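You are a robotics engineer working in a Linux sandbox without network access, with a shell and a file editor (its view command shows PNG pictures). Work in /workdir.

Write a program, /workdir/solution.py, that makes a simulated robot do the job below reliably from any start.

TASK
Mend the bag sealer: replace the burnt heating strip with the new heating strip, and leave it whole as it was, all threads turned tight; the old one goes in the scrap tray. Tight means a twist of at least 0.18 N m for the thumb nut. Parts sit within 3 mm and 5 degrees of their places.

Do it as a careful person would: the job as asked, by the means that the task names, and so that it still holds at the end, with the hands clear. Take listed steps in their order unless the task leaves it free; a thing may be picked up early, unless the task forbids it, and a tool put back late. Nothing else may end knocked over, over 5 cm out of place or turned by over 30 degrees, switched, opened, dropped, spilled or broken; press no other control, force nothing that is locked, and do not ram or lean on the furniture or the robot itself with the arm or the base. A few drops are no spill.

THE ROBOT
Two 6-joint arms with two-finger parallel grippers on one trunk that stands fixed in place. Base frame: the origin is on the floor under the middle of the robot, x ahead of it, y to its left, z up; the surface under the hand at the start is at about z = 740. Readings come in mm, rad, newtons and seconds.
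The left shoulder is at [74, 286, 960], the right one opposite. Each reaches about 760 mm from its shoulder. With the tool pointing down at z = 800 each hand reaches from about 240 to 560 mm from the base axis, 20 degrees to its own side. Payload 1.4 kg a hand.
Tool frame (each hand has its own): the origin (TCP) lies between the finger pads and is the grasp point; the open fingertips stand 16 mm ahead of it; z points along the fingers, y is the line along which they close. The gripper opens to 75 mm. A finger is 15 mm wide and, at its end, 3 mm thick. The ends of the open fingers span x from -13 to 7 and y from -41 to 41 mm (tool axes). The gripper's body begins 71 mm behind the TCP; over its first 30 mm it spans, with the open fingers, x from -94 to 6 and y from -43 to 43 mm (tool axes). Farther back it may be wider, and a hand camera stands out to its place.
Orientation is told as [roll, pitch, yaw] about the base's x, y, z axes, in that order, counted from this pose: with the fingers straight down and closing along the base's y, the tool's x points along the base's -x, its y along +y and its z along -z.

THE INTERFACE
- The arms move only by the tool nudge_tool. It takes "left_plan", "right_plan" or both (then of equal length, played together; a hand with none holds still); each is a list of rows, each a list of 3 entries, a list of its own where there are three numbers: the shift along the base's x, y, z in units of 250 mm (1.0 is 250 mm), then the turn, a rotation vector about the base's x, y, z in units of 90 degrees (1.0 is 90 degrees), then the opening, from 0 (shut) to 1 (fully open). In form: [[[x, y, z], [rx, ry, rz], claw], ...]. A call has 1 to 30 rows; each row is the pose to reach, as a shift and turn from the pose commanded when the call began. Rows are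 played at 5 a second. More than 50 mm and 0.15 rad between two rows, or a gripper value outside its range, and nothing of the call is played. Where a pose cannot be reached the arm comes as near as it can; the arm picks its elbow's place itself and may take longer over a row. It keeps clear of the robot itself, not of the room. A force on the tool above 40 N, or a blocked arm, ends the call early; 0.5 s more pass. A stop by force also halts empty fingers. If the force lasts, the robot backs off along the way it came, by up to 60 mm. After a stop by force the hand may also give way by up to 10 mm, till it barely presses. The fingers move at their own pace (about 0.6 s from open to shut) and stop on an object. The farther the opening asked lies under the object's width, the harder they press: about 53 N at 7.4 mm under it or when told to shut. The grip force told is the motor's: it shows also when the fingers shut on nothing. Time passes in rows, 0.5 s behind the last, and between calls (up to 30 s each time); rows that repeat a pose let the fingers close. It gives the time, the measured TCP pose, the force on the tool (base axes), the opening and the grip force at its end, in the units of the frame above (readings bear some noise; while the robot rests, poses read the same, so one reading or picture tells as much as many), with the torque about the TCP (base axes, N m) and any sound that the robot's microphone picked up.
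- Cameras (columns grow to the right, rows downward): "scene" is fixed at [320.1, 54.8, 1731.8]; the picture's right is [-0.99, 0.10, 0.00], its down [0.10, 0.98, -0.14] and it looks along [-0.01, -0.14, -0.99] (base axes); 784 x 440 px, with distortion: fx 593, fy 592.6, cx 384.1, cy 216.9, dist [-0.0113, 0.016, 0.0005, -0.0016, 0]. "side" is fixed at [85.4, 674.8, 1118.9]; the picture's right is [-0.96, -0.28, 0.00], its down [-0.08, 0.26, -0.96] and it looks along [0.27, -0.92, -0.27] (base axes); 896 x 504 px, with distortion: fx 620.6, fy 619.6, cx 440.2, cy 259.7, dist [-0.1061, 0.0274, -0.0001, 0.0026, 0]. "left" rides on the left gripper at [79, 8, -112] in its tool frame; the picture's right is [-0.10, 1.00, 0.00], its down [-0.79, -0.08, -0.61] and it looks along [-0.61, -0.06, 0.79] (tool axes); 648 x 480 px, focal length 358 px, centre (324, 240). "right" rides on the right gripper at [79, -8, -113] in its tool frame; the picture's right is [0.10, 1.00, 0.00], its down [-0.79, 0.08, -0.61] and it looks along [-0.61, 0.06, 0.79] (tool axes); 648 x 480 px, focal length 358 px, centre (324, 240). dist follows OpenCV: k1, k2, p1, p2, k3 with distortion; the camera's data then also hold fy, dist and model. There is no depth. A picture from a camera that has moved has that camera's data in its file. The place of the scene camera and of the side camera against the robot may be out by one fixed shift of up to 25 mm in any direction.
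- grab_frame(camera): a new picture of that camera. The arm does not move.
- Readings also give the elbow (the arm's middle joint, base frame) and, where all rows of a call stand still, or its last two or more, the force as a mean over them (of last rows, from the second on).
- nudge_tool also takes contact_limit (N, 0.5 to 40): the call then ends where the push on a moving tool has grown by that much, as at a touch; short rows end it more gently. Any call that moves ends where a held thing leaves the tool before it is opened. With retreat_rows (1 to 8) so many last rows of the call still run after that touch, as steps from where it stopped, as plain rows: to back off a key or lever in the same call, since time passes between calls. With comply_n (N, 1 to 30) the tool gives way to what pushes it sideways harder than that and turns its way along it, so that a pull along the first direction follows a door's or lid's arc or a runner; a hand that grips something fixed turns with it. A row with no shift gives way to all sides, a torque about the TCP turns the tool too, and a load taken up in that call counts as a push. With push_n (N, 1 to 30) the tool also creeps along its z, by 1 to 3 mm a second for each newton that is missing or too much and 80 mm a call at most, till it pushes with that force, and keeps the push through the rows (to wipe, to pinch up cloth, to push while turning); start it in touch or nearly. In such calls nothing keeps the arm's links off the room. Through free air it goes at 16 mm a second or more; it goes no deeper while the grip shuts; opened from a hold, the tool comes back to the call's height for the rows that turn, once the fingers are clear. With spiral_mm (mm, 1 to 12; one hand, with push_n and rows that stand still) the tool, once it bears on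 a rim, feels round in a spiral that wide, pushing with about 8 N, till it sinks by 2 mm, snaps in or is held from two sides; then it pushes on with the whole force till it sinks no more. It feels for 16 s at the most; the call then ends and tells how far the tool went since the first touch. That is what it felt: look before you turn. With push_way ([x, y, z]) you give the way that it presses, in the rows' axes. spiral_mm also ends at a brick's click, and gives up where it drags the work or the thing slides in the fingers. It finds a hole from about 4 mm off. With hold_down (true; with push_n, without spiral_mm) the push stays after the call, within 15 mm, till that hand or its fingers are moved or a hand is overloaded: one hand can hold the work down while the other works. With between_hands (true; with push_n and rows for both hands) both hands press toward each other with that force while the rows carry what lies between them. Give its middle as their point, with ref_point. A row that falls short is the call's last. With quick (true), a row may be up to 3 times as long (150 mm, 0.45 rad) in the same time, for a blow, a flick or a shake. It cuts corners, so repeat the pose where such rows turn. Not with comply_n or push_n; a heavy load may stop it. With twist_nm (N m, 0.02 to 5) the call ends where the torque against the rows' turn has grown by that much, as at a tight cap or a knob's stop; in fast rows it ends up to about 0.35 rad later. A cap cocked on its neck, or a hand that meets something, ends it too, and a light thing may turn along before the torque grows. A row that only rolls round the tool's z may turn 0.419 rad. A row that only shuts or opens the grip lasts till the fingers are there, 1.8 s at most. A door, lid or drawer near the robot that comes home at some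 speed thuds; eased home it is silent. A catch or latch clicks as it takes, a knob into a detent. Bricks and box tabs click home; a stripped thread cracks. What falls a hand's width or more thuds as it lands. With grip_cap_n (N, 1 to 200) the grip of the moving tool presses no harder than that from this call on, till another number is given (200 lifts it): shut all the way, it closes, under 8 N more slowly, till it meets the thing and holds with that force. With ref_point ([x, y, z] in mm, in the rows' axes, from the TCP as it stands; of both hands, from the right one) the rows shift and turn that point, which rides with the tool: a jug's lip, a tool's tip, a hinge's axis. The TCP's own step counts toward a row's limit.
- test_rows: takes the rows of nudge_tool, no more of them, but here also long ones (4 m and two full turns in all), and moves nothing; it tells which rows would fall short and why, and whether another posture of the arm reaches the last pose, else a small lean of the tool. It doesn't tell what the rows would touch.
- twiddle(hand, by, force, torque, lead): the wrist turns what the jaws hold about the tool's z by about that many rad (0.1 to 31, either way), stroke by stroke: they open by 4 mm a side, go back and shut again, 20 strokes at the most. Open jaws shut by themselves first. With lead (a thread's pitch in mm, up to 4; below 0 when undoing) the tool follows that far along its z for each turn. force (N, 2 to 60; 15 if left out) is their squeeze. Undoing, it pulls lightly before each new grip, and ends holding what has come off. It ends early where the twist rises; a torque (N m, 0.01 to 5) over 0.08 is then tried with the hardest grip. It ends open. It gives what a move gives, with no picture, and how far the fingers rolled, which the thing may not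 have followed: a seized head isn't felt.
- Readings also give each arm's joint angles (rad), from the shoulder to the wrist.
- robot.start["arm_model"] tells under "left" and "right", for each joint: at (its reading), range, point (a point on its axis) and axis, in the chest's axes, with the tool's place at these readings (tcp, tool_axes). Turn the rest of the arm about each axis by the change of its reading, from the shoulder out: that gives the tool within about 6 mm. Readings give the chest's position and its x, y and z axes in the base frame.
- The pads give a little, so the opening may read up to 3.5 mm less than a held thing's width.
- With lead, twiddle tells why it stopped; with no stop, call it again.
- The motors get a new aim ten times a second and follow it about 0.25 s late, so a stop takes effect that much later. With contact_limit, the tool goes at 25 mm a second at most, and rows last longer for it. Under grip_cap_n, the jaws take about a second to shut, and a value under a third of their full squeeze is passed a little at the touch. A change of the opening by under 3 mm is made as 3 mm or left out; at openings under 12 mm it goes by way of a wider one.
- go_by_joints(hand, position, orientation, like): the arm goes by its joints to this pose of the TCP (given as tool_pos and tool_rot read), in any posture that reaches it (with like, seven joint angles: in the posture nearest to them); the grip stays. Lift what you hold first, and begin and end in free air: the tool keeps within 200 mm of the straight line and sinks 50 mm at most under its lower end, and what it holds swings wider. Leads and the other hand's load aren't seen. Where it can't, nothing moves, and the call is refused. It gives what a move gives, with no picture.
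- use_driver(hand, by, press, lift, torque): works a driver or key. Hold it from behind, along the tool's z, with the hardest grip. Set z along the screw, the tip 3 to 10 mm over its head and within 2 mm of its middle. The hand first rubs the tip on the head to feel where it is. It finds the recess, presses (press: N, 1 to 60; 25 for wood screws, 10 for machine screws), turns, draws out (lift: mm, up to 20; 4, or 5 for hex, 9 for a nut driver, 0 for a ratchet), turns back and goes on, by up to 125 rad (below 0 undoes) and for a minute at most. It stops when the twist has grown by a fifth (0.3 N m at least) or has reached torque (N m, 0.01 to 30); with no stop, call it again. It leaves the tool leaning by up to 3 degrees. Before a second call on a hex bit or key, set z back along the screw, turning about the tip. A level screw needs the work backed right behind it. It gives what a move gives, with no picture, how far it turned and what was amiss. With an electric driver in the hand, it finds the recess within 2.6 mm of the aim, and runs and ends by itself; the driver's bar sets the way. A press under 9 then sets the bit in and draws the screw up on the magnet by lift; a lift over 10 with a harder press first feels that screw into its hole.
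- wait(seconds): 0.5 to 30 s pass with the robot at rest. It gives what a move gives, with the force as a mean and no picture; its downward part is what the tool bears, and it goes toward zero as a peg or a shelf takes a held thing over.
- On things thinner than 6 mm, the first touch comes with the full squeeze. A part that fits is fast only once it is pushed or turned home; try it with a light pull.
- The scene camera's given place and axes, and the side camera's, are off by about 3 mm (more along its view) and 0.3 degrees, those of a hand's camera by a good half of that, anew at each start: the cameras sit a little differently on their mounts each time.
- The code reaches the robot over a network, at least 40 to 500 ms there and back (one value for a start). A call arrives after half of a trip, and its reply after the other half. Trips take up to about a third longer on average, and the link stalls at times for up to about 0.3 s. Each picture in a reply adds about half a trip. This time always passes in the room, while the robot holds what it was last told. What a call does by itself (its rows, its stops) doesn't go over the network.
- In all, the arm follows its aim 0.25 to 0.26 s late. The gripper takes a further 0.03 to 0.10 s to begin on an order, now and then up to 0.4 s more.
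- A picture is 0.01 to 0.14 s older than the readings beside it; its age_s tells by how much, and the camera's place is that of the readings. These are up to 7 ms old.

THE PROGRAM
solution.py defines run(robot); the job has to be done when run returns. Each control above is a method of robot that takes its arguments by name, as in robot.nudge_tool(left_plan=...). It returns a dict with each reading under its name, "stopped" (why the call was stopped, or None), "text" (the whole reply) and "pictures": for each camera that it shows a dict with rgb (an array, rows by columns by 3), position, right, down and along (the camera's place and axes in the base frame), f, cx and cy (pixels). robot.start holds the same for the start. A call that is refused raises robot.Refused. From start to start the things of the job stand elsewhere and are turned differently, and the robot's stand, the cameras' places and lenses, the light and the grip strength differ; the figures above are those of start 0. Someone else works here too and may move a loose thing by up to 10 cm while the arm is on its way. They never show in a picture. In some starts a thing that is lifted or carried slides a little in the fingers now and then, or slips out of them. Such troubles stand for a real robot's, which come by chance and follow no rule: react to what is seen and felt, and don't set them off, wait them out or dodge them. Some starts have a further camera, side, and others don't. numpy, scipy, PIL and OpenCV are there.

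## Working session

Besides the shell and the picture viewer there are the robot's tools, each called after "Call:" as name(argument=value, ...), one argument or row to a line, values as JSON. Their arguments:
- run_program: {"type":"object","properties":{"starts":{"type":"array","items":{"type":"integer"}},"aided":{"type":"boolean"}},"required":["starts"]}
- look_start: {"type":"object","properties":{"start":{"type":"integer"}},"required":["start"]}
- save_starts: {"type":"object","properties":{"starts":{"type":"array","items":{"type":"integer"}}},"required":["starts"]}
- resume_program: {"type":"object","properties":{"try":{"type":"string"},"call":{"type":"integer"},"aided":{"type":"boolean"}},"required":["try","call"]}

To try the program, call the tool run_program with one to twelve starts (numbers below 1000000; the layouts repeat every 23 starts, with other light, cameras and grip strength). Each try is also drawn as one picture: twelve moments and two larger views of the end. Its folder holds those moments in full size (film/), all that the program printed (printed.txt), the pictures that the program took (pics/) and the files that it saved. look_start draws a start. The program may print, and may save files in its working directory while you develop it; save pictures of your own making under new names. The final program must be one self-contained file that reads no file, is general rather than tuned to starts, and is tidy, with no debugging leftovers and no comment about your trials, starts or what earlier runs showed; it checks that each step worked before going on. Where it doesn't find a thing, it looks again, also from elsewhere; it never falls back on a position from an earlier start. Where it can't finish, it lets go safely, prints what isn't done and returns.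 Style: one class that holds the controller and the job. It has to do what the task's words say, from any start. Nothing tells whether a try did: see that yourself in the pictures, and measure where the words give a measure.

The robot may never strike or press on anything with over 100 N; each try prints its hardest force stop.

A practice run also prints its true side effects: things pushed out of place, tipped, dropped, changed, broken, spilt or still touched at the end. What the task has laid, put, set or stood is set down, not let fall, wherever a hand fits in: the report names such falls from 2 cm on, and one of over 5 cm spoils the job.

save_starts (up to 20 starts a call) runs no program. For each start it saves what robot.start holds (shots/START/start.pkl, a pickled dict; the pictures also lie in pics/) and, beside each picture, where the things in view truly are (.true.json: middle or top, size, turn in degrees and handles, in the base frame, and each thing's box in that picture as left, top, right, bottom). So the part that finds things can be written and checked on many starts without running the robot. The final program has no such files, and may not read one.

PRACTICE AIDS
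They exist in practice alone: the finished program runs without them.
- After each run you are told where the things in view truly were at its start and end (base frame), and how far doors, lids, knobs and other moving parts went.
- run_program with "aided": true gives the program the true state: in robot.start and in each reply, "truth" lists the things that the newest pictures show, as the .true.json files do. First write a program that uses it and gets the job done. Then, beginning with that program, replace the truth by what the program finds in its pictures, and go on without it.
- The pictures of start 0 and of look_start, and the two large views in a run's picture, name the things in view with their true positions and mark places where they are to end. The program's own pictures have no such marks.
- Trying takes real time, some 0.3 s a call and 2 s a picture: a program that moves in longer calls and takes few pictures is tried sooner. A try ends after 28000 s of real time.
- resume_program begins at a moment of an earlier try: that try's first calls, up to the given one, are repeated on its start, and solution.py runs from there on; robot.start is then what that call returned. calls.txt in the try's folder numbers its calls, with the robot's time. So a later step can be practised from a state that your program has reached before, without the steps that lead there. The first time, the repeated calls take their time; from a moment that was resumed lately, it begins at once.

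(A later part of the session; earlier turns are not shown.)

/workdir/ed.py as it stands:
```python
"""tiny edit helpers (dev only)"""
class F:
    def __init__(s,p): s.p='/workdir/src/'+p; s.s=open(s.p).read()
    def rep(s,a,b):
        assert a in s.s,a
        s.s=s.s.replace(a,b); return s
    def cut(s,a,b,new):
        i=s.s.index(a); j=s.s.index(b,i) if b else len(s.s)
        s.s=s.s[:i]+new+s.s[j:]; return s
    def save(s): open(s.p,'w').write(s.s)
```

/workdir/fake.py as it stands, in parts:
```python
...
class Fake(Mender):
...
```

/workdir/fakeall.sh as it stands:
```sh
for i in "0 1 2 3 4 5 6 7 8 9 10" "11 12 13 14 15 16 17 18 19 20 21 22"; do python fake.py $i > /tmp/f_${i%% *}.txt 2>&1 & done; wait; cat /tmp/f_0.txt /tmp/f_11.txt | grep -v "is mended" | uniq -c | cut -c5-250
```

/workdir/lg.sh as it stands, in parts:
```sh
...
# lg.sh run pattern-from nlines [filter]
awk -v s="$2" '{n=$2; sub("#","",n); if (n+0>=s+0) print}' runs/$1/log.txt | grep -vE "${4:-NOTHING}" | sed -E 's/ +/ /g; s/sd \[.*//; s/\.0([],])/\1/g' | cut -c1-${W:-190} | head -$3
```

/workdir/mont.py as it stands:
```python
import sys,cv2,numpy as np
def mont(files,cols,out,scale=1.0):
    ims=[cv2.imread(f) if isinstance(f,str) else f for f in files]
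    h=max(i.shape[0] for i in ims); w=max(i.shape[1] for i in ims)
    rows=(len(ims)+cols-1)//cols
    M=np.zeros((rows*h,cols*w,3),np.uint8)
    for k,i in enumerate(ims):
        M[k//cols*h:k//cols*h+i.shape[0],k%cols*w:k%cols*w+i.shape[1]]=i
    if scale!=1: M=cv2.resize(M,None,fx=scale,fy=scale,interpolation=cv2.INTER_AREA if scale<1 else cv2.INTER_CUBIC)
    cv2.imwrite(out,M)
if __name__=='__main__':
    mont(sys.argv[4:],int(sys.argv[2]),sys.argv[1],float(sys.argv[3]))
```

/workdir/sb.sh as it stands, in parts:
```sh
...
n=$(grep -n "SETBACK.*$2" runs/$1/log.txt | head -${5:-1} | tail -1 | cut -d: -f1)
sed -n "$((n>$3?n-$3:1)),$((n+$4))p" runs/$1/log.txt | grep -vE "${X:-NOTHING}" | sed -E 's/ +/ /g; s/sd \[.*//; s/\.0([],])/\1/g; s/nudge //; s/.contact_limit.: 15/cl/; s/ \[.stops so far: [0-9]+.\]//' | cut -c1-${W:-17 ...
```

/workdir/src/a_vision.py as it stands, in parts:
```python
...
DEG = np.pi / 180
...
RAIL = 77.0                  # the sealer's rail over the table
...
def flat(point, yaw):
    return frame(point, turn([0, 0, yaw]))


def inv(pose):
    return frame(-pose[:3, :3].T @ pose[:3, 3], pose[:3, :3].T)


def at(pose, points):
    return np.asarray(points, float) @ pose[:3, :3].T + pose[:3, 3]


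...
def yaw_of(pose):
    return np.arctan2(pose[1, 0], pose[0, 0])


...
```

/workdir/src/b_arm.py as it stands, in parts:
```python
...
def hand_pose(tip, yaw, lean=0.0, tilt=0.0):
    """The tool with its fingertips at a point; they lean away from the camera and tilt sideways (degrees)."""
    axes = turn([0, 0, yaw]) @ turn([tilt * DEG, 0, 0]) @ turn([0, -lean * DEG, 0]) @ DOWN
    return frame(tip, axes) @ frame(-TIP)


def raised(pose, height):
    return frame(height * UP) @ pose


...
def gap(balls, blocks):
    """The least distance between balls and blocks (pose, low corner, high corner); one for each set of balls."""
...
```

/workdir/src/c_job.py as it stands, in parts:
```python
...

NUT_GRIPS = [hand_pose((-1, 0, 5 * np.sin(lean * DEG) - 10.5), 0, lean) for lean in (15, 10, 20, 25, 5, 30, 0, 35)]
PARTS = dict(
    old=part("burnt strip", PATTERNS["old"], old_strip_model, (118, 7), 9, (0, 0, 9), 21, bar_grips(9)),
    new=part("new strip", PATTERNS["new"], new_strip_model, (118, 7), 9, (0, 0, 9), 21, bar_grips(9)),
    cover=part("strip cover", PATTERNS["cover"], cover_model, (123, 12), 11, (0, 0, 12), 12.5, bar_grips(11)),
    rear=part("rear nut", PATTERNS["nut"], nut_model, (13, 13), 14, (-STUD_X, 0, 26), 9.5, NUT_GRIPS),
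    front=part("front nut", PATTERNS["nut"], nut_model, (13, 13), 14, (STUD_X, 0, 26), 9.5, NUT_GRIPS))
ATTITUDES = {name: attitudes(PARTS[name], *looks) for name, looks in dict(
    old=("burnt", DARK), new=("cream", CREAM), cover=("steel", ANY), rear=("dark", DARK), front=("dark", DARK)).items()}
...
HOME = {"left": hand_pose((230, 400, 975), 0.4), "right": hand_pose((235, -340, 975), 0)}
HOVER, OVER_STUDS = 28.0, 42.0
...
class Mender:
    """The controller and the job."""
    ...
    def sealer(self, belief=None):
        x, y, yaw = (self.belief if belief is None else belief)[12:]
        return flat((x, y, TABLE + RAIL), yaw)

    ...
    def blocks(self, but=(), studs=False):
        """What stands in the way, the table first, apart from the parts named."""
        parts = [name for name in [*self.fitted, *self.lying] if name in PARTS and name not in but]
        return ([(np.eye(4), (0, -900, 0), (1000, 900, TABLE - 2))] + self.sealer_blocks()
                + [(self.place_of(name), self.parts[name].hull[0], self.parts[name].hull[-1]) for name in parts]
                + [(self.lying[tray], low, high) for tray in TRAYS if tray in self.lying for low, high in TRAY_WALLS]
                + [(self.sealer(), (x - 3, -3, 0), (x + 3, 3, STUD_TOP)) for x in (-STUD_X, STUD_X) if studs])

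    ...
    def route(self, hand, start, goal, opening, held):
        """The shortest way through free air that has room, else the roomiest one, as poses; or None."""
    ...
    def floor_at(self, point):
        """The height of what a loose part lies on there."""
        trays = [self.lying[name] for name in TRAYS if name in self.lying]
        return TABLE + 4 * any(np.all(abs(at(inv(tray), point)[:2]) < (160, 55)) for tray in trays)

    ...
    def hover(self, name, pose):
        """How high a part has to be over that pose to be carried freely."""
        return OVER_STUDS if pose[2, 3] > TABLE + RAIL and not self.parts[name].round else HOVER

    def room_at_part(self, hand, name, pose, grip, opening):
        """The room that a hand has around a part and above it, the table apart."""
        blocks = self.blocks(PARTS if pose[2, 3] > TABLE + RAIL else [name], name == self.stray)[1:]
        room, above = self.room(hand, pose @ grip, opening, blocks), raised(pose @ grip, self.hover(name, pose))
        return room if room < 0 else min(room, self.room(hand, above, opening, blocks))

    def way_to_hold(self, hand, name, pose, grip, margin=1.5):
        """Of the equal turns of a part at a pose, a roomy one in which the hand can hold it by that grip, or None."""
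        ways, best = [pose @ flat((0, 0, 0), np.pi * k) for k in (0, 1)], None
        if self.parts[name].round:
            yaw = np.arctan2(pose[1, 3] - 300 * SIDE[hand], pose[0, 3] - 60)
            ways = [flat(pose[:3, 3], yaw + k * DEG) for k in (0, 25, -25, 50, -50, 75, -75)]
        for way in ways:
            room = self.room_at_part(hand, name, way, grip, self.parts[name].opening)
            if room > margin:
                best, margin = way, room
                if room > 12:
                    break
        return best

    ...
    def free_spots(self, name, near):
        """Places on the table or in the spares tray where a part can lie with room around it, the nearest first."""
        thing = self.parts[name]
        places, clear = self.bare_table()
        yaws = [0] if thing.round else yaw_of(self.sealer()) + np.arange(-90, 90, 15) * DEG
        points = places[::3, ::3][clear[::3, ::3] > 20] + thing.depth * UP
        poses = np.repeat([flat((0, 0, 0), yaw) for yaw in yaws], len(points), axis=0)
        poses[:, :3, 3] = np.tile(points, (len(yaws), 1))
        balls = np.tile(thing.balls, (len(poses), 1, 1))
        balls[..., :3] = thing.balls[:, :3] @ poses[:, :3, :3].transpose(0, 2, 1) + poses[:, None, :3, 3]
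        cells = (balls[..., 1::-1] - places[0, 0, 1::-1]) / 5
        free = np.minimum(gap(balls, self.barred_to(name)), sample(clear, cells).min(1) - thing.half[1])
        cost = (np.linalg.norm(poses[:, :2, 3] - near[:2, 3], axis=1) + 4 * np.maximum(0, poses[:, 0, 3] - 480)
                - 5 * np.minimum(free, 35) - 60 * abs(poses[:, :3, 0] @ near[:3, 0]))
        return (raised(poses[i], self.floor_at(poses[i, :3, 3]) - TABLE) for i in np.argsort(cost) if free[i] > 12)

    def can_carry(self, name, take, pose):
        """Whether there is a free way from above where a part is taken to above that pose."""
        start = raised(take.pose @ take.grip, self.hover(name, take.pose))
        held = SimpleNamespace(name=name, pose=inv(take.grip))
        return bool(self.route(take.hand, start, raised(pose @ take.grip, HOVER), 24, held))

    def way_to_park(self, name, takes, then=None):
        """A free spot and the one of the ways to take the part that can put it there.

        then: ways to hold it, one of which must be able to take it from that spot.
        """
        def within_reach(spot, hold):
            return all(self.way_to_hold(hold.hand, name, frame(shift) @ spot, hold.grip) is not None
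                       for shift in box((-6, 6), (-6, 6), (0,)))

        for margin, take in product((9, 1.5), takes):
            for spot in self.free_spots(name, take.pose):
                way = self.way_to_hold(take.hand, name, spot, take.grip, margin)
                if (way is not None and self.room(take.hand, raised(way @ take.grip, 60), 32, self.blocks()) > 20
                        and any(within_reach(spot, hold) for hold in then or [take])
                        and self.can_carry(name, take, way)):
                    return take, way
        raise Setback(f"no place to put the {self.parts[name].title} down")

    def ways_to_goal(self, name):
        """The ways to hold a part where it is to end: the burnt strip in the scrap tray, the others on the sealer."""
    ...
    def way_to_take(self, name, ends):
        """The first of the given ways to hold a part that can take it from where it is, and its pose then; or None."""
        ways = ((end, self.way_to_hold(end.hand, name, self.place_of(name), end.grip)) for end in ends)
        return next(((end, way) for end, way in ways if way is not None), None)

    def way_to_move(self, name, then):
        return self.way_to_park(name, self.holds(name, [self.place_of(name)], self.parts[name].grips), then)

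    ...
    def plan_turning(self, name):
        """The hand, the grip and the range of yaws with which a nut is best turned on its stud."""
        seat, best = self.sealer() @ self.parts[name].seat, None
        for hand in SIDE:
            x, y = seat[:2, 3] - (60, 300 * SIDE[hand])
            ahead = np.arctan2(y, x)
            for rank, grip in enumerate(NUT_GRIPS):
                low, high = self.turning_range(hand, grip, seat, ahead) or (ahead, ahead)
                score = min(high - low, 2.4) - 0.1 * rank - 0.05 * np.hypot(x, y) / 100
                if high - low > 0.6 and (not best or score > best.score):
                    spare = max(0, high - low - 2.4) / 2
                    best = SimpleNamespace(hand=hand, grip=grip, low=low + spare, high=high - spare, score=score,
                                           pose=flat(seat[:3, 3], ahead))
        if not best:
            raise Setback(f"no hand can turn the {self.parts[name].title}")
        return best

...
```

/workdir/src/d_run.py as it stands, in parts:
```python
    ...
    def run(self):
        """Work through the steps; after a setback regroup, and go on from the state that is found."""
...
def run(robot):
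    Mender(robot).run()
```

View /workdir/v/a.png

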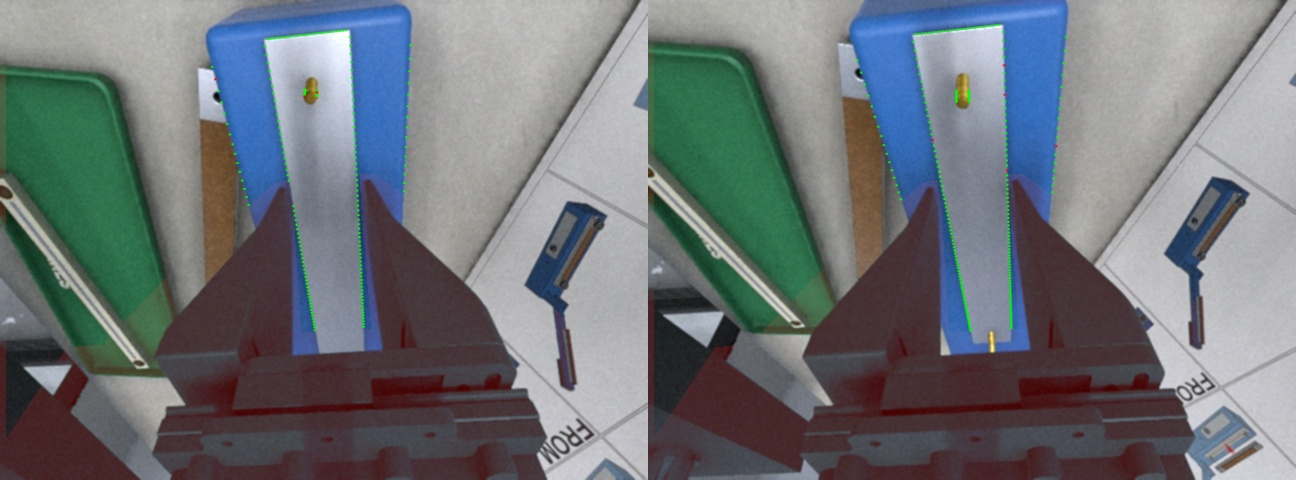

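```bash
cd /workdir && sed -n '/> park cover/,/CHECKPOINT recover/p' runs/054_start120/log.txt | grep -v "CHECK\|> regroup\|shift" | sed -E 's/ +/ /g; s/sd \[.*//; s/\.0([],])/\1/g; s/nudge //; s/.contact_limit.: 15/cl/' | cut -c1-150 | tail -42
```

```text
 345.6 #139 locate 24 nut_model span 6 share 0.8 vis 1.0 chg [-0.81 -0.21 -0.01 -0. 0. 0. ] 
 345.6 #139 locate 25 cover_model span 6 share 0.63 vis 1.0 chg [ 0.67 2.18 0.03 -0. 0. 0.33] 
 345.6 #139 locate 26 cover_model span 6 share 0.46 vis 1.0 chg [-12.75 -0.15 0. 0. -0. 0.31] 
 345.6 #139 locate 27 contour_model span 6 share 0.46 vis 1.0 chg [-10.9 1.42 -0. 0. -0. -3.65] 
 345.6 #139 locate 28 contour_model span 6 share 0.69 vis 1.0 chg [-4.35 3.41 -0.04 0. -0. 0.24] 
 345.6 #139 locate 29 contour_model span 6 share 0.37 vis 1.0 chg [-3.52 0.6 0.01 0. 0. 0.24] 
 345.6 #139 locate 30 contour_model span 6 share 0.59 vis 0.78 chg [-0.53 -0.54 0. 0. -0. 2.41] 
 345.6 #139 locate 31 contour_model span 6 share 0.57 vis 1.0 chg [-2.94 3.91 -0.02 0. -0. 0.22] 
 345.6 #139 STRAY cover (123, 12) [433.8 -21.3 837. ] [-0. 0. 90.3] truth []
 345.6 #139 > recover
 345.6 #139 > examine cover
 361.0 #140 r n14 d[ 190.9 259.2 -100.7] r[-2. 0.2 89.6] -> [441.1, -80.1, 895.4] F[1.7, 0.3, 0.2] M[0.01, -0.02, -0.03] w44.0 0N 
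 361.0 #141 locate 32 cover_model span 30 share 0.72 vis 0.94 chg [ 8.93 -2.25 -7.8 -28.41 -1.85 -0.3 ] 
 361.0 #141 locate 33 contour_model span 30 share 0.75 vis 0.75 chg [ 18.83 -17.46 -1.28 -1.62 -1.57 0.21] 
 361.0 #141 locate 34 contour_model span 30 share 0.75 vis 0.72 chg [-2.36 -3.63 0.47 0.09 -8.89 -0.58] 
 361.0 #141 EXAMINED cover (123, 12) 11 upright [435.8 -12.4 837. ] [ 0. 0. 90.5]
 361.0 #141 > park cover
 361.0 #141 > way_to_park cover
 361.0 #141 spot right [345. -35. 751.] [ 0. 0. 75.2] cpu 0.57
 361.0 #141 > approach cover
 365.1 #142 r n3 d[0. 0. 0.] r[-0. 0. -0.] -> [440.9, -80.8, 893.3] F[-0.2, 0.3, 0.4] M[0, 0, 0.02] w31.8 0N 
 366.2 #143 r n2 d[ 2. 9.5 -22.4] r[-0.3 0. 0.6] -> [441.7, -70.7, 873.1] F[-0.8, -1.3, 0.6] M[0, -0.03, 0] w31.8 0N 
 366.2 #144 locate 35 cover_model span 8 share 0.9 vis 0.76 chg [ -7.63 -0.37 -0.11 -36.54 -1.33 -0.47] 
 367.5 #145 r n2 d[ 1.5 -7.7 2.1] r[-0. 0. 0.] -> [442.2, -76.9, 870.9] F[0.5, 0.8, -0.8] M[-0.03, 0, -0.02] w31.8 0N 
 367.5 #146 locate 36 cover_model span 8 share 0.9 vis 0.71 chg [ -0.45 -0.37 -2.86 -35.37 -0.75 -0.42] 
 369.1 #147 r n3 d[ 1.3 -1.1 -14. ] r[ 0.4 -0.4 -0.1] -> [444.3, -78.1, 860.5] F[-0.1, 0.9, 0.3] M[0, 0.01, -0.03] w31.8 0N 
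 370.9 #148 r n6 d[ 0.1 -0.3 -16.7] r[-0. 0.1 -0. ] {cl} -> [445.1, -78.2, 846.6] F[0, 0.4, 0.8] M[-0.01, 0.01, 0.02] w31.8 0N 
 371.9 #149 r n2 d[ 0. 0. -3.4] r[-0. -0. -0.] {cl} -> [445.2, -77.9, 843.3] F[-1, 0.7, 0] M[-0.01, 0, 0.01] w31.8 0N 
 373.3 #150 r n3 d[0. 0. 0.] r[-0. 0. -0.] -> [445.3, -77.8, 842.5] F[0.2, 0.4, 2.7] M[0, -0.01, -0.03] w22.9 58N 
 373.3 #150 > lift
 376.6 #151 r n13 d[ 0.5 0.7 44.9] r[ 0.3 -0.6 -0.1] -> [444, -78.9, 878.2] F[-0.3, 0.8, -1.6] M[-0.03, -0.02, 0.01] w22.6 58N 
 376.6 #151 > put
 379.3 #152 r n10 d[-109.9 -11.2 -94.1] r[ 1.1 -0.1 -15. ] -> [334.3, -90.4, 789.6] F[-0.6, 0.2, -1] M[-0.06, 0.04, -0.01] w22.6 58N 
 379.3 #153 locate 37 cover_model span 6 share 0.32 vis 0.26 chg [-0.04 -0.53 -0.73 0.7 0.15 -0.06] 
 379.3 #153 locate 38 cover_model span 30 share 0.33 vis 0.27 chg [ 2.77 -0.35 -2.26 0.57 0.69 -0. ] 
 379.3 #153 held [-70.1 -0.1 6.7] [-179.4 -0.3 180. ]
 380.9 #154 r n3 d[ 0.1 0.5 -18.2] r[-0.1 0.8 -0.4] -> [333.7, -90.7, 771.1] F[0.5, -0.6, -0.1] M[-0.08, 0.02, 0] w22.6 58N 
 382.5 #155 r n5 d[ 0.4 0.5 -15. ] r[ 0. 0. -0.] {cl} -> [334.7, -89.5, 766] F[-1.9, -2, 3.2] M[-0.04, 0.07, 0.03] w22.6 58N 
 383.9 #156 r n4 d[ 0. 0. -8.1] r[-0. -0. -0.] {cl} -> [334.7, -89.3, 765.2] F[-1.1, -0.5, 7.1] M[0.07, 0.05, 0.09] w22.6 58N 
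 385.0 #157 r n2 d[ 0.3 0.5 17. ] r[-0.2 -0. -0.1] -> [334.7, -89.2, 766.3] F[-0.9, -1.5, 1.7] M[0, -0.03, 0.03] w22.6 58N 
 386.4 #158 r n3 d[0. 0. 0.] r[-0. 0. -0.] -> [336.1, -87.9, 766.1] F[-0.8, -0.8, 0] M[0.04, 0, 0] w32.6 0N 
 387.8 #159 r n4 d[ 1.3 1.3 29.1] r[-0.1 0.1 -0.4] -> [336.7, -87.5, 791.4] F[-0.2, -1.5, 0.4] M[0.03, 0.01, 0] w32.6 0N 
```

```bash
cd /workdir && python3 - <<'EOF'
import cv2,numpy as np
from mont import mont
r='/workdir/runs/054_start120/fit%03d.jpg'
a=cv2.imread(r%25); print(a.shape)
mont([r%18,r%32,r%36,r%37],2,'/workdir/v/a.png',0.9)
EOF
```

```text
(440, 784, 3)
```

View /workdir/v/a.png

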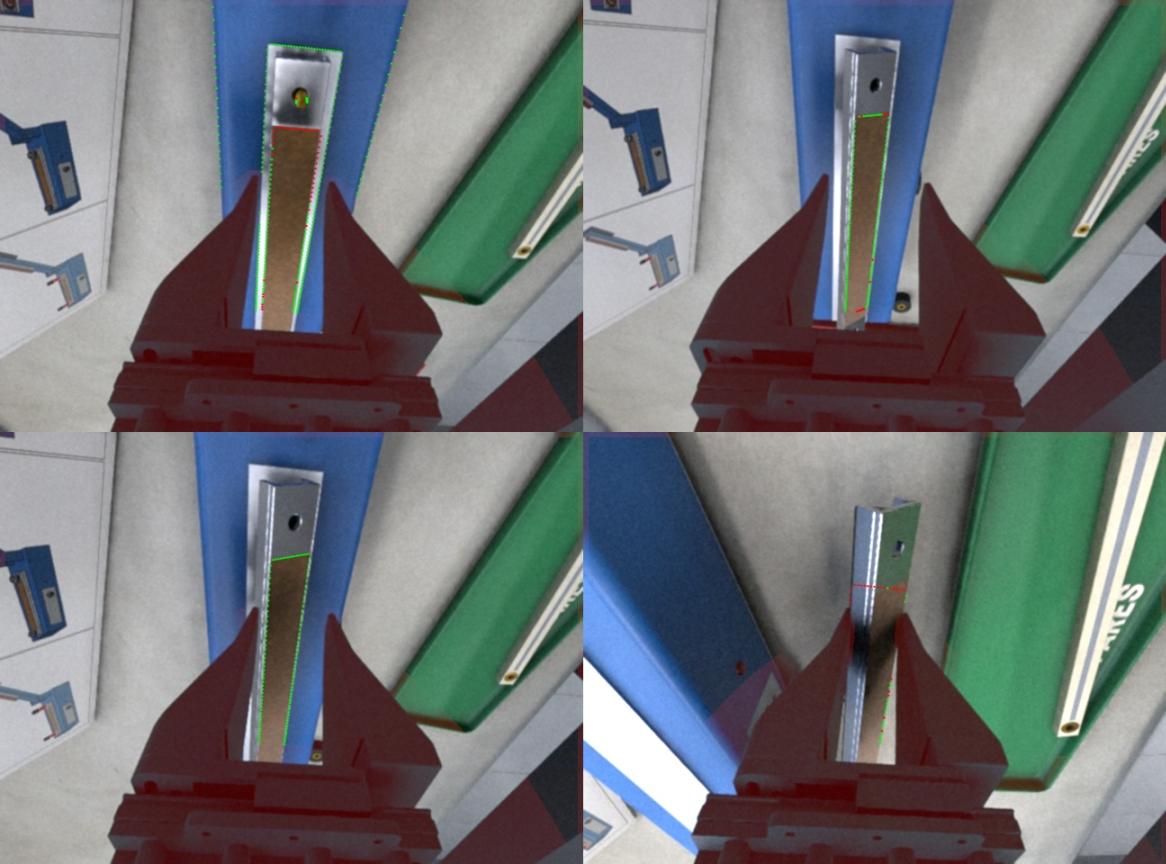

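```bash
cd /workdir && ls runs/054_start112/ck*; cat > ld.py <<'EOF'
"""load a checkpoint into a Mender without robot (dev only)"""
import pickle, numpy as np, sys
from types import SimpleNamespace as NS
src=''.join(open('/workdir/src/'+f).read() for f in ('a_vision.py','b_arm.py','c_job.py','d_run.py'))
G={}; exec(compile(src,'sol','exec'),G); globals().update(G)
np.set_printoptions(suppress=True,linewidth=200,precision=1)
def load(f):
    m=Mender.__new__(Mender); m.__dict__.update(pickle.load(open('/workdir/runs/'+f+'.pkl','rb')))
    m.parts={k:ATTITUDES[k][m._att.get(k,0)] for k in PARTS}; return m
EOF
cat > t32.py <<'EOF'
from ld import *
import glob
f=sorted(glob.glob('runs/054_start112/ck*.pkl'),key=lambda f:int(f.split('ck')[-1][:-4]))[-1]
m=load(f[5:-4]); p=m.lying['rear']; print(f,p[:3,3],at(inv(m.sealer()),p[:3,3]))
yaw=np.arctan2(p[1,3]+300,p[0,3]-60)
for tilt in (0,15,-15,25,-25):
  for lean in (0,15,25,35,42):
    g=hand_pose((-1,0,5*np.sin(lean*DEG)-10.5),0,lean,tilt)
    print(tilt,lean,np.array([m.room_at_part('right','rear',flat(p[:3,3],yaw+k*DEG),g,37) for k in range(-100,101,20)]))
EOF
python3 t32.py; grep -h -A3 "SETBACK.*where it was" runs/0{28,32,35,50,51,52,53,54}*/log.txt | grep SETBACK | sed 's/.*SETBACK//' | sort | uniq -c; grep -l "tray has moved" runs/0{28,32,35,50,51,52,53,54}*/log.txt | wc -l; ls -d runs/0{28,32,35,50,51,52,53,54}* | wc -l
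```

```text
runs/054_start112/ck20.pkl
      5  approach the front nut isn't where it was
      2  approach the new strip isn't where it was
      5  approach the rear nut isn't where it was
      2  approach the strip cover isn't where it was
      9  see_sealer the sealer isn't where it was
1
94Traceback (most recent call last):
  File "/workdir/t32.py", line 4, in <module>
    m=load(f[5:-4]); p=m.lying['rear']; print(f,p[:3,3],at(inv(m.sealer()),p[:3,3]))
                       ~~~~~~~^^^^^^^^
KeyError: 'rear'
```

```bash
cd /workdir && ls runs/054_start112 | wc -l; du -sh runs . 2>/dev/null; df -h . | tail -1; cat > t32.py <<'EOF'
from ld import *
m=load('054_start112/ck20'); m.fitted=dict(new=0,cover=0,front=0); del m.lying['new']
S=flat((536,-160,817),np.radians(88)); p=m.sealer()@inv(S)@flat((468,-388,754),0); m.lying['rear']=p; print(p[:3,3],at(inv(m.sealer()),p[:3,3]))
yaw=np.arctan2(p[1,3]+300,p[0,3]-60)
for tilt in (0,15,-15):
  for lean in (0,15,25,35,42):
    g=hand_pose((-1,0,5*np.sin(lean*DEG)-10.5),0,lean,tilt)
    print(tilt,lean,np.array([m.room_at_part('right','rear',flat(p[:3,3],yaw+k*DEG),g,37) for k in range(-100,101,20)]))
EOF
python3 t32.py; grep "way_to_park rear" -B6 runs/054_start112/log.txt | grep -o "'rear': '[^']*'" | head -2
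```

```text
116
9.1G	runs
148M	.
/dev/vda        252G   11G   71G  14% /
[ 460.6 -386.2  754. ] [-230.2   60.   -63. ]
0 0 [-36.4 -47.1 -49.4 -55.1 -47.  -52.2 -45.1 -44.8 -37.1 -26.8 -23.2]
0 15 [-48.8 -45.5 -42.6 -40.7 -39.9 -40.3 -41.8 -44.3 -47.5 -50.9 -52.3]
0 25 [-31.2 -24.3 -20.4 -15.9 -21.9 -25.  -16.  -18.  -27.5 -39.3 -51.6]
0 35 [ -9.3 -20.5 -19.5 -16.9 -11.8 -10.1  -3.9  -6.1 -14.5 -23.5 -47.4]
0 42 [-27.7 -26.7 -17.2  -6.7  -3.2   2.8   2.7  -3.7  -3.1 -11.3  -8.8]
15 0 [ -0.2  -2.8 -21.1 -33.  -42.  -44.2 -54.3 -65.4 -52.2 -51.7 -41.8]
15 15 [ -6.2  -1.5  -2.1  -9.1 -21.6 -38.  -49.4 -48.7 -49.4 -52.6 -52.2]
15 25 [-22.8  -2.7  -2.5  -6.1  -5.9 -13.9 -21.8 -39.2 -39.6 -40.9 -56.1]
15 35 [-21.3  -9.3  -4.5   7.4  -0.9  -5.6  -0.1  -9.5 -24.5 -66.  -51.7]
15 42 [-34.6 -16.   -3.4   5.3  11.    2.    6.    2.6  -7.3 -44.1 -13.1]
-15 0 [-50.3 -50.4 -62.6 -57.3 -42.9 -51.1 -44.3 -34.2 -33.9 -17.8  -6. ]
-15 15 [-55.2 -47.1 -42.2 -39.3 -32.4 -31.2 -27.1 -30.7 -24.6  -9.3  -2.6]
-15 25 [-42.6 -40.5 -34.  -26.8 -29.8 -28.3 -21.1 -14.3 -12.    0.7  -3.4]
-15 35 [-49.5 -39.2 -29.9 -30.  -27.6 -20.8  -3.5  -0.6   5.3  11.7  -2.4]
-15 42 [-13.1 -40.  -28.5 -31.3 -20.   -7.8   0.1  11.2  16.   19.7 -34.6]
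```

```bash
cd /workdir && cat > mc.py <<'EOF'
"""Monte Carlo: displace the thing that is about to be fetched; can the planner still go on? (dev only)"""
import sys, copy
import fake
from fake import *
rng=np.random.default_rng(1); N=int(sys.argv[1]); res={}
def plan_ok(m,name):
    ends=m.ways_to_goal(name)
    if not ends: return 'noend'
    if m.way_to_take(name,ends): return 'direct'
    try: m.way_to_move(name,ends); return 'park'
    except Setback: return 'FAIL'
class MC(Fake):
    def fetch(self,name,ends):
        if name in self.lying:
            keep=self.lying[name]; th=self.parts[name]; n=0
            for _ in range(N*20):
                a=rng.uniform(0,6.283); d=rng.uniform(25,100)
                p=flat(keep[:3,3]+d*np.array([np.cos(a),np.sin(a),0]),yaw_of(keep)+rng.uniform(-25,25)*DEG)
                p[2,3]=self.floor_at(p[:3,3])+th.depth
                b=th.balls.copy(); b[:,:3]=at(p,b[:,:3])
                if gap(b,self.blocks([name])[1:])<3 or b[:,0].min()<185 or b[:,0].max()>610: continue
                self.lying[name]=p; r=plan_ok(self,name); res.setdefault(name,[]).append(r); n+=1
                if r=='FAIL': print('  FAIL',self.s,name,p[:2,3].round(),round(yaw_of(p)/DEG),'in sealer',at(inv(self.sealer()),p[:3,3])[:2].round(),flush=True)
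                if n>=N: break
            self.lying[name]=keep
        return Fake.fetch(self,name,ends)
for s in map(int,sys.argv[2:]):
    m=MC(s); m.s=s; m.run()
for k,v in res.items(): print('SUM',k,len(v),v.count('park'),v.count('FAIL'))
EOF
nproc; cat > mcall.sh <<'EOF'
for i in "0 1 2 3 4 5 6 7 8 9 10" "11 12 13 14 15 16 17 18 19 20 21 22"; do python mc.py $1 $i > /tmp/m_${i%% *}.txt 2>&1 & done; wait
cat /tmp/m_0.txt /tmp/m_11.txt > /tmp/mc.txt
awk '/^SUM/{n[$2]+=$3;p[$2]+=$4;f[$2]+=$5}END{for(k in n)print k,n[k],"park",p[k],"FAIL",f[k]}' /tmp/mc.txt; grep -i "error\|setback" /tmp/mc.txt | head
EOF
time bash mcall.sh 12; grep FAIL /tmp/mc.txt | head -60
```

```text
2
Still running in the background as job /tmp/bash_jobs.1000/36ba560d33f0 (pid 3281).
```

```bash
cat /tmp/bash_jobs.1000/36ba560d33f0/stdout | head -70; cat /tmp/bash_jobs.1000/36ba560d33f0/stderr
```

```text
2
front 276 park 55 FAIL 15
new 276 park 31 FAIL 5
rear 276 park 74 FAIL 33
cover 272 park 90 FAIL 3
  FAIL 0 rear [ 401. -324.] 101 in sealer [-234.   51.]
  FAIL 0 rear [ 390. -360.] 96 in sealer [-271.   57.]
  FAIL 0 rear [ 386. -263.] 83 in sealer [-175.   74.]
  FAIL 0 rear [ 401. -347.] 83 in sealer [-257.   48.]
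  FAIL 0 rear [ 386. -286.] 83 in sealer [-198.   71.]
  FAIL 1 front [517. 104.] 72 in sealer [155. -17.]
  FAIL 2 front [421.  98.] -42 in sealer [150.  22.]
  FAIL 2 rear [ 387. -183.] 66 in sealer [-130.   67.]
  FAIL 2 rear [ 388. -224.] 71 in sealer [-170.   67.]
  FAIL 3 front [491.  59.] 21 in sealer [153.   5.]
  FAIL 3 rear [ 195. -275.] 63 in sealer [-219.  252.]
  FAIL 3 rear [ 207. -305.] 58 in sealer [-246.  236.]
  FAIL 3 rear [ 185. -225.] 73 in sealer [-170.  269.]
  FAIL 4 rear [ 358. -205.] 65 in sealer [-195.   69.]
  FAIL 4 rear [ 398. -257.] 62 in sealer [-241.   22.]
  FAIL 4 rear [ 370. -315.] 70 in sealer [-303.   43.]
  FAIL 5 front [423. 135.] 6 in sealer [152.  23.]
  FAIL 5 rear [ 399. -233.] 107 in sealer [-217.   54.]
  FAIL 5 rear [ 416. -252.] 69 in sealer [-236.   37.]
  FAIL 6 new [ 221. -206.] 98 in sealer [-169.  215.]
  FAIL 7 rear [ 456. -335.] -63 in sealer [-151.  -64.]
  FAIL 8 new [217.  -9.] -98 in sealer [ 88. 230.]
  FAIL 9 cover [308.  71.] 3 in sealer [154. 161.]
  FAIL 9 cover [442.  72.] 0 in sealer [176.  29.]
  FAIL 9 rear [ 191. -356.] -68 in sealer [-286.  210.]
  FAIL 9 rear [ 347. -388.] -76 in sealer [-293.   51.]
  FAIL 10 front [422. -68.] 54 in sealer [86. 61.]
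  FAIL 12 cover [529. -18.] 70 in sealer [ 71. -80.]
  FAIL 12 front [401.  44.] -86 in sealer [101.  59.]
  FAIL 12 front [402.  55.] -84 in sealer [112.  61.]
  FAIL 13 front [442.  68.] 7 in sealer [152.   4.]
  FAIL 13 rear [ 431. -253.] 88 in sealer [-163.   70.]
  FAIL 14 front [481.   3.] -56 in sealer [83. 68.]
  FAIL 14 rear [ 423. -294.] 59 in sealer [-217.   21.]
  FAIL 14 rear [ 402. -223.] 70 in sealer [-157.   64.]
  FAIL 15 new [ 348. -207.] -98 in sealer [-78.  63.]
  FAIL 15 new [ 324. -169.] -88 in sealer [-44.  94.]
  FAIL 15 front [381. -28.] 33 in sealer [104.  59.]
  FAIL 15 rear [ 318. -408.] -72 in sealer [-282.   61.]
  FAIL 16 new [ 214. -113.] -85 in sealer [ 66. 213.]
  FAIL 16 front [474. -23.] -6 in sealer [ 57. -62.]
  FAIL 16 front [475. -24.] 19 in sealer [ 55. -62.]
  FAIL 16 front [470.   1.] -18 in sealer [ 80. -67.]
  FAIL 16 rear [ 488. -317.] -1 in sealer [-223.   31.]
  FAIL 16 rear [ 415. -232.] 25 in sealer [-117.   69.]
  FAIL 17 rear [ 400. -171.] 91 in sealer [-172.   64.]
  FAIL 18 rear [ 422. -406.] -84 in sealer [-204.   58.]
  FAIL 19 rear [ 361. -422.] -53 in sealer [-237.   68.]
  FAIL 19 rear [ 375. -383.] -72 in sealer [-195.   61.]
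  FAIL 20 front [521.  -8.] 28 in sealer [152.  21.]
  FAIL 20 front [473. -60.] 3 in sealer [98. 66.]
  FAIL 20 rear [ 506. -373.] -84 in sealer [-214.   23.]
  FAIL 20 rear [ 457. -327.] -81 in sealer [-169.   73.]
  FAIL 20 rear [ 461. -373.] -78 in sealer [-216.   68.]
  FAIL 22 rear [ 443. -265.] -19 in sealer [-231.   39.]
  FAIL 22 rear [ 443. -292.] 24 in sealer [-258.   39.]

real	11m8.637s
user	15m5.588s
sys	0m1.617s
```

```bash
cd /workdir && cat > fix2.py <<'EOF'
from ed import F
(F('c_job.py')
.cut('''NUT_GRIPS = [hand_pose(''','''PARTS = dict(''','''def nut_grip(lean, tilt=0):
    return hand_pose((-1, 0, 5 * np.sin(lean * DEG) + 0.12 * abs(tilt) - 10.5), 0, lean, tilt)


TURNING_GRIPS = [nut_grip(lean) for lean in (15, 10, 20, 25, 5, 30, 0, 35)]
NUT_GRIPS = TURNING_GRIPS + [nut_grip(42), nut_grip(-15)] + [    # the further ones get a nut out of a corner
    nut_grip(lean, side * tilt) for tilt in (12, 20) for lean in (40, 25, 10) for side in (1, -1)]
''')
.rep("for rank, grip in enumerate(NUT_GRIPS):","for rank, grip in enumerate(TURNING_GRIPS):")
.rep("for k in (0, 25, -25, 50, -50, 75, -75)]","for k in (0, 20, -20, 40, -40, 60, -60, 80, -80, 100, -100)]")
.rep('''                - 5 * np.minimum(free, 35) - 60 * abs(poses[:, :3, 0] @ near[:3, 0]))
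''','''                - 5 * np.minimum(free, 35) - 60 * abs(poses[:, :3, 0] @ near[:3, 0]))
        if thing.round:    # a nut is hard to get at beside the sealer, under its lever and close to the robot
            cost -= 5 * np.minimum(gap(balls, [(self.sealer(), (-420, -60, -RAIL), (145, 60, 0))]), 100)
            cost += 5 * np.maximum(0, 300 - poses[:, 0, 3])
''').save())
EOF
python3 fix2.py && sed -i 's/        if name in self.lying:$/        if name in self.lying and name in NUTS:/' mc.py && (bash fakeall.sh; time bash mcall.sh 12; grep FAIL /tmp/mc.txt | head -60) > /tmp/out1.txt 2>&1; cut -c1-130 /tmp/out1.txt
```

```text
  1 0 ok ->(315,10) ->(300,-50) cover:r0 ->(375,-95) old:r0 ->(326,146) new:r0 cover:r0 front:l25 rear:r10 t717 cpu6 leaf100
  1 1 ok ->(330,145) ->(300,-200) cover:r0 ->(390,85) old:l20 ->(383,282) new:r0 cover:r0 front:l15 rear:r0 t699 cpu7 leaf102
  1 2 ok ->(330,325) ->(300,-290) cover:r0 ->(345,-50) old:l10 ->(366,228) new:r0 cover:r0 front:l15 rear:r10 t708 cpu6 leaf103
  1 3 ok ->(480,295) ->(285,-260) cover:r0 ->(300,-410) old:r0 ->(375,-80) old:l0 ->(377,194) new:r0 cover:r0 front:l20 rear:r10 t
  1 4 ok ->(300,160) ->(300,-260) cover:r0 ->(345,-20) old:l0 ->(344,268) new:r0 cover:r0 front:l15 rear:r0 t704 cpu49 leaf999
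  1 5 ok ->(300,175) ->(300,-275) cover:r0 ->(345,-35) old:l0 ->(391,277) new:r0 cover:r0 front:l15 rear:r10 t710 cpu7 leaf97
  1 6 ok ->(480,250) ->(345,55) cover:r0 ->(240,190) old:r0 ->(300,-125) old:l0 ->(438,143) new:r0 cover:r0 front:l25 rear:r0 t733
  1 7 ok ->(345,25) ->(330,-35) cover:r0 ->(375,-95) old:r0 ->(364,136) new:r0 cover:r0 front:r15 rear:r0 t676 cpu6 leaf88
  1 8 ok ->(300,175) ->(330,-245) cover:r0 ->(405,-230) old:l10 ->(383,276) new:r0 cover:r0 front:l15 rear:r15 t710 cpu11 leaf999
  1 9 ok new:r24 ->(270,-155) ->(405,250) ->(255,-365) cover:r0 ->(375,55) old:r0 ->(326,144) new:r0 cover:r0 front:l15 rear:r10 t
  1 10 ok ->(300,-20) ->(300,-365) cover:r0 ->(405,55) old:r0 ->(390,-260) old:r30 ->(396,159) new:r0 cover:r0 front:r15 rear:r15 
  1 11 ok ->(465,265) ->(345,-320) cover:r0 ->(330,-125) old:l10 ->(361,200) new:r0 cover:r0 front:l15 rear:r15 t686 cpu8 leaf107
  8 Setback: no free way for the right hand.
  1 Not done: take the cover off; lay the burnt strip in the scrap tray; fit the new strip; fit the strip cover; screw the front n
  1 12 ok ->(300,85) ->(405,-605) t278 cpu21 leaf90
  1 13 ok ->(345,295) ->(345,-410) cover:r0 ->(360,-80) old:l20 ->(385,193) new:r0 cover:r0 front:l15 rear:r15 t702 cpu7 leaf94
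  1 14 ok ->(375,145) ->(300,-275) cover:r0 ->(225,-290) old:r0 ->(450,25) old:l0 ->(406,271) new:r0 cover:r0 front:l35 rear:r0 t7
  1 15 ok ->(330,-5) ->(510,-260) cover:r0 ->(420,70) old:r0 ->(348,146) new:r0 cover:r0 front:r15 rear:r10 t696 cpu7 leaf57
  1 16 ok ->(345,250) ->(330,-335) cover:r0 ->(345,-140) old:r0 ->(338,145) new:r0 cover:r0 front:l15 rear:r15 t678 cpu7 leaf100
  1 17 ok ->(480,355) ->(300,-350) cover:r0 ->(300,-260) old:l0 ->(461,255) new:r0 cover:r0 front:l15 rear:r10 t732 cpu12 leaf999
  1 18 ok ->(390,55) ->(300,-365) cover:r0 ->(345,-185) old:r0 ->(336,150) new:r0 cover:r0 front:r15 rear:r15 t688 cpu8 leaf999
  1 19 ok ->(330,-5) ->(285,-95) cover:r0 ->(360,-200) old:r0 ->(361,126) new:r0 cover:r0 front:r15 rear:r10 t686 cpu5 leaf99
  1 20 ok ->(390,85) ->(300,-440) cover:r0 ->(240,-200) old:r0 ->(405,10) old:l0 ->(433,180) new:r0 cover:r0 front:r30 rear:r15 t7
  1 21 ok ->(465,250) ->(345,-380) cover:r0 ->(375,-80) old:r0 ->(347,146) new:r0 cover:r0 front:l15 rear:r10 t703 cpu6 leaf71
  1 22 ok ->(315,85) ->(300,-380) cover:r0 ->(330,-200) old:r0 ->(390,85) old:l0 ->(338,276) new:r0 cover:r0 front:l15 rear:r10 t7
front 264 park 6 FAIL 0
rear 264 park 23 FAIL 2
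Setback: no free way for the right hand.
Setback: no free way for the right hand.
Setback: no free way for the right hand.
Setback: no free way for the right hand.
Setback: no free way for the right hand.
Setback: no free way for the right hand.
Setback: no free way for the right hand.
Setback: no free way for the right hand.

real	3m59.699s
user	7m23.270s
sys	0m0.989s
  FAIL 9 rear [ 193. -300.] -68 in sealer [-231.  217.]
  FAIL 15 rear [ 465. -304.] 62 in sealer [-155.  -67.]
```

```bash
cd /workdir && cat > fix3.py <<'EOF'
from ed import F
(F('c_job.py')
.cut('''        if thing.round:    # a nut is hard''','''        return (raised(poses[i]''','''        if thing.round:    # a nut is hard to get at beside the sealer, under its lever and close to the robot
            cost -= 3 * np.minimum(gap(balls, [(self.sealer(), (-900, -400, -RAIL), (145, 60, 0))]), 90)
            cost += 3 * np.maximum(0, 300 - poses[:, 0, 3])
''')
.cut('''    def can_carry(self''','''    def way_to_park(''','''    def can_carry(self, name, take, pose):
        """Whether there is a free way from above where a part is taken to above that pose, and from there home."""
        start, goal = raised(take.pose @ take.grip, self.hover(name, take.pose)), raised(pose @ take.grip, HOVER)
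        held = SimpleNamespace(name=name, pose=inv(take.grip))
        return self.route(take.hand, start, goal, 24, held) and self.route(take.hand, goal, HOME[take.hand], 37, None)

''').save())
EOF
python3 fix3.py && bash fakeall.sh | sed 's/cover:r0 //g; s/new:r0 //' | cut -c1-130; python3 -m cProfile -s cumtime fake.py 4 | grep "sol:" | head -12
```

```text
  1 0 ok ->(315,10) ->(300,-50) ->(375,-95) old:r0 ->(326,146) front:l25 rear:r10 t717 cpu5 leaf100
  1 1 ok ->(480,190) ->(300,-290) ->(390,85) old:l20 ->(383,282) front:l15 rear:r0 t706 cpu6 leaf97
  1 2 ok ->(480,160) ->(300,-290) ->(345,-50) old:l10 ->(366,228) front:l15 rear:r10 t710 cpu6 leaf72
  1 3 ok ->(360,100) ->(285,-260) ->(300,-410) old:r0 ->(375,-80) old:l0 ->(377,194) front:l20 rear:r10 t747 cpu8 leaf102
  1 4 ok ->(300,160) ->(300,-260) ->(345,-20) old:l0 ->(344,268) front:l15 rear:r0 t704 cpu6 leaf999
  1 5 ok ->(300,175) ->(300,-275) ->(345,-35) old:l0 ->(391,277) front:l15 rear:r10 t710 cpu6 leaf97
  1 6 ok ->(375,40) ->(375,-50) ->(240,190) old:r0 ->(300,-125) old:l0 ->(438,143) front:l25 rear:r0 t736 cpu12 leaf138
  1 7 ok ->(345,25) ->(330,-50) ->(375,-95) old:r0 ->(364,136) front:r15 rear:r0 t676 cpu5 leaf88
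  1 8 ok ->(390,175) ->(330,-245) ->(405,-230) old:l10 ->(383,276) front:l15 rear:r15 t710 cpu10 leaf999
  1 9 ok new:r24 ->(270,-155) ->(405,250) ->(255,-380) ->(375,55) old:r0 ->(326,144) front:l15 rear:r10 t740 cpu7 leaf105
  1 10 ok ->(315,-35) ->(300,-365) ->(405,55) old:r0 ->(390,-260) old:r30 ->(396,159) front:r15 rear:r15 t713 cpu9 leaf999
  1 11 ok ->(300,85) ->(345,-320) ->(330,-125) old:l10 ->(361,200) front:l15 rear:r15 t686 cpu7 leaf107
  1 12 ok ->(315,70) ->(330,-5) ->(525,-110) old:r0 ->(319,157) front:l15 rear:r0 t685 cpu10 leaf46
  1 13 ok ->(300,85) ->(360,-290) ->(360,-95) old:l20 ->(385,193) front:l15 rear:r15 t697 cpu6 leaf94
  1 14 ok ->(375,145) ->(315,-275) ->(225,-215) old:r0 ->(450,25) old:l0 ->(406,271) front:l35 rear:r0 t758 cpu8 leaf999
  1 15 ok ->(330,-5) ->(240,-380) ->(420,70) old:r0 ->(348,146) front:r15 rear:r10 t707 cpu7 leaf134
  1 16 ok ->(345,250) ->(345,-335) ->(345,-140) old:r0 ->(338,145) front:l15 rear:r15 t678 cpu7 leaf100
  1 17 ok ->(480,355) ->(315,-200) ->(285,-290) old:l0 ->(461,255) front:l15 rear:r10 t730 cpu10 leaf999
  1 18 ok ->(375,40) ->(300,-350) ->(345,-185) old:r0 ->(336,150) front:r15 rear:r15 t688 cpu7 leaf999
  1 19 ok ->(345,10) ->(315,-380) ->(360,-200) old:r0 ->(361,126) front:r15 rear:r10 t705 cpu6 leaf99
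  1 20 ok ->(390,85) ->(300,-440) ->(240,-200) old:r0 ->(405,10) old:l0 ->(433,180) front:r30 rear:r15 t733 cpu8 leaf999
  1 21 ok ->(465,250) ->(375,-275) ->(375,-80) old:r0 ->(347,146) front:l15 rear:r10 t699 cpu6 leaf71
  1 22 ok ->(315,85) ->(315,-380) ->(330,-200) old:r0 ->(390,85) old:l0 ->(338,276) front:l15 rear:r10 t749 cpu9 leaf82
        1    0.000    0.000    8.261    8.261 sol:1717(run)
     4612    0.024    0.000    4.767    0.001 sol:684(room)
    10289    1.274    0.000    4.380    0.000 sol:508(gap)
        2    0.000    0.000    3.988    1.994 sol:1474(unscrew)
       33    0.005    0.000    3.221    0.098 sol:755(route)
        5    0.001    0.000    3.001    0.600 sol:1167(way_to_park)
     1672    0.006    0.000    2.777    0.002 sol:759(room)
        3    0.000    0.000    2.486    0.829 sol:1199(way_to_move)
    23/18    0.001    0.000    2.432    0.135 sol:789(travel)
        5    0.035    0.007    1.799    0.360 sol:1142(free_spots)
        4    0.001    0.000    1.771    0.443 sol:1224(plan_turning)
       64    0.000    0.000    1.770    0.028 sol:1210(turning_range)
```

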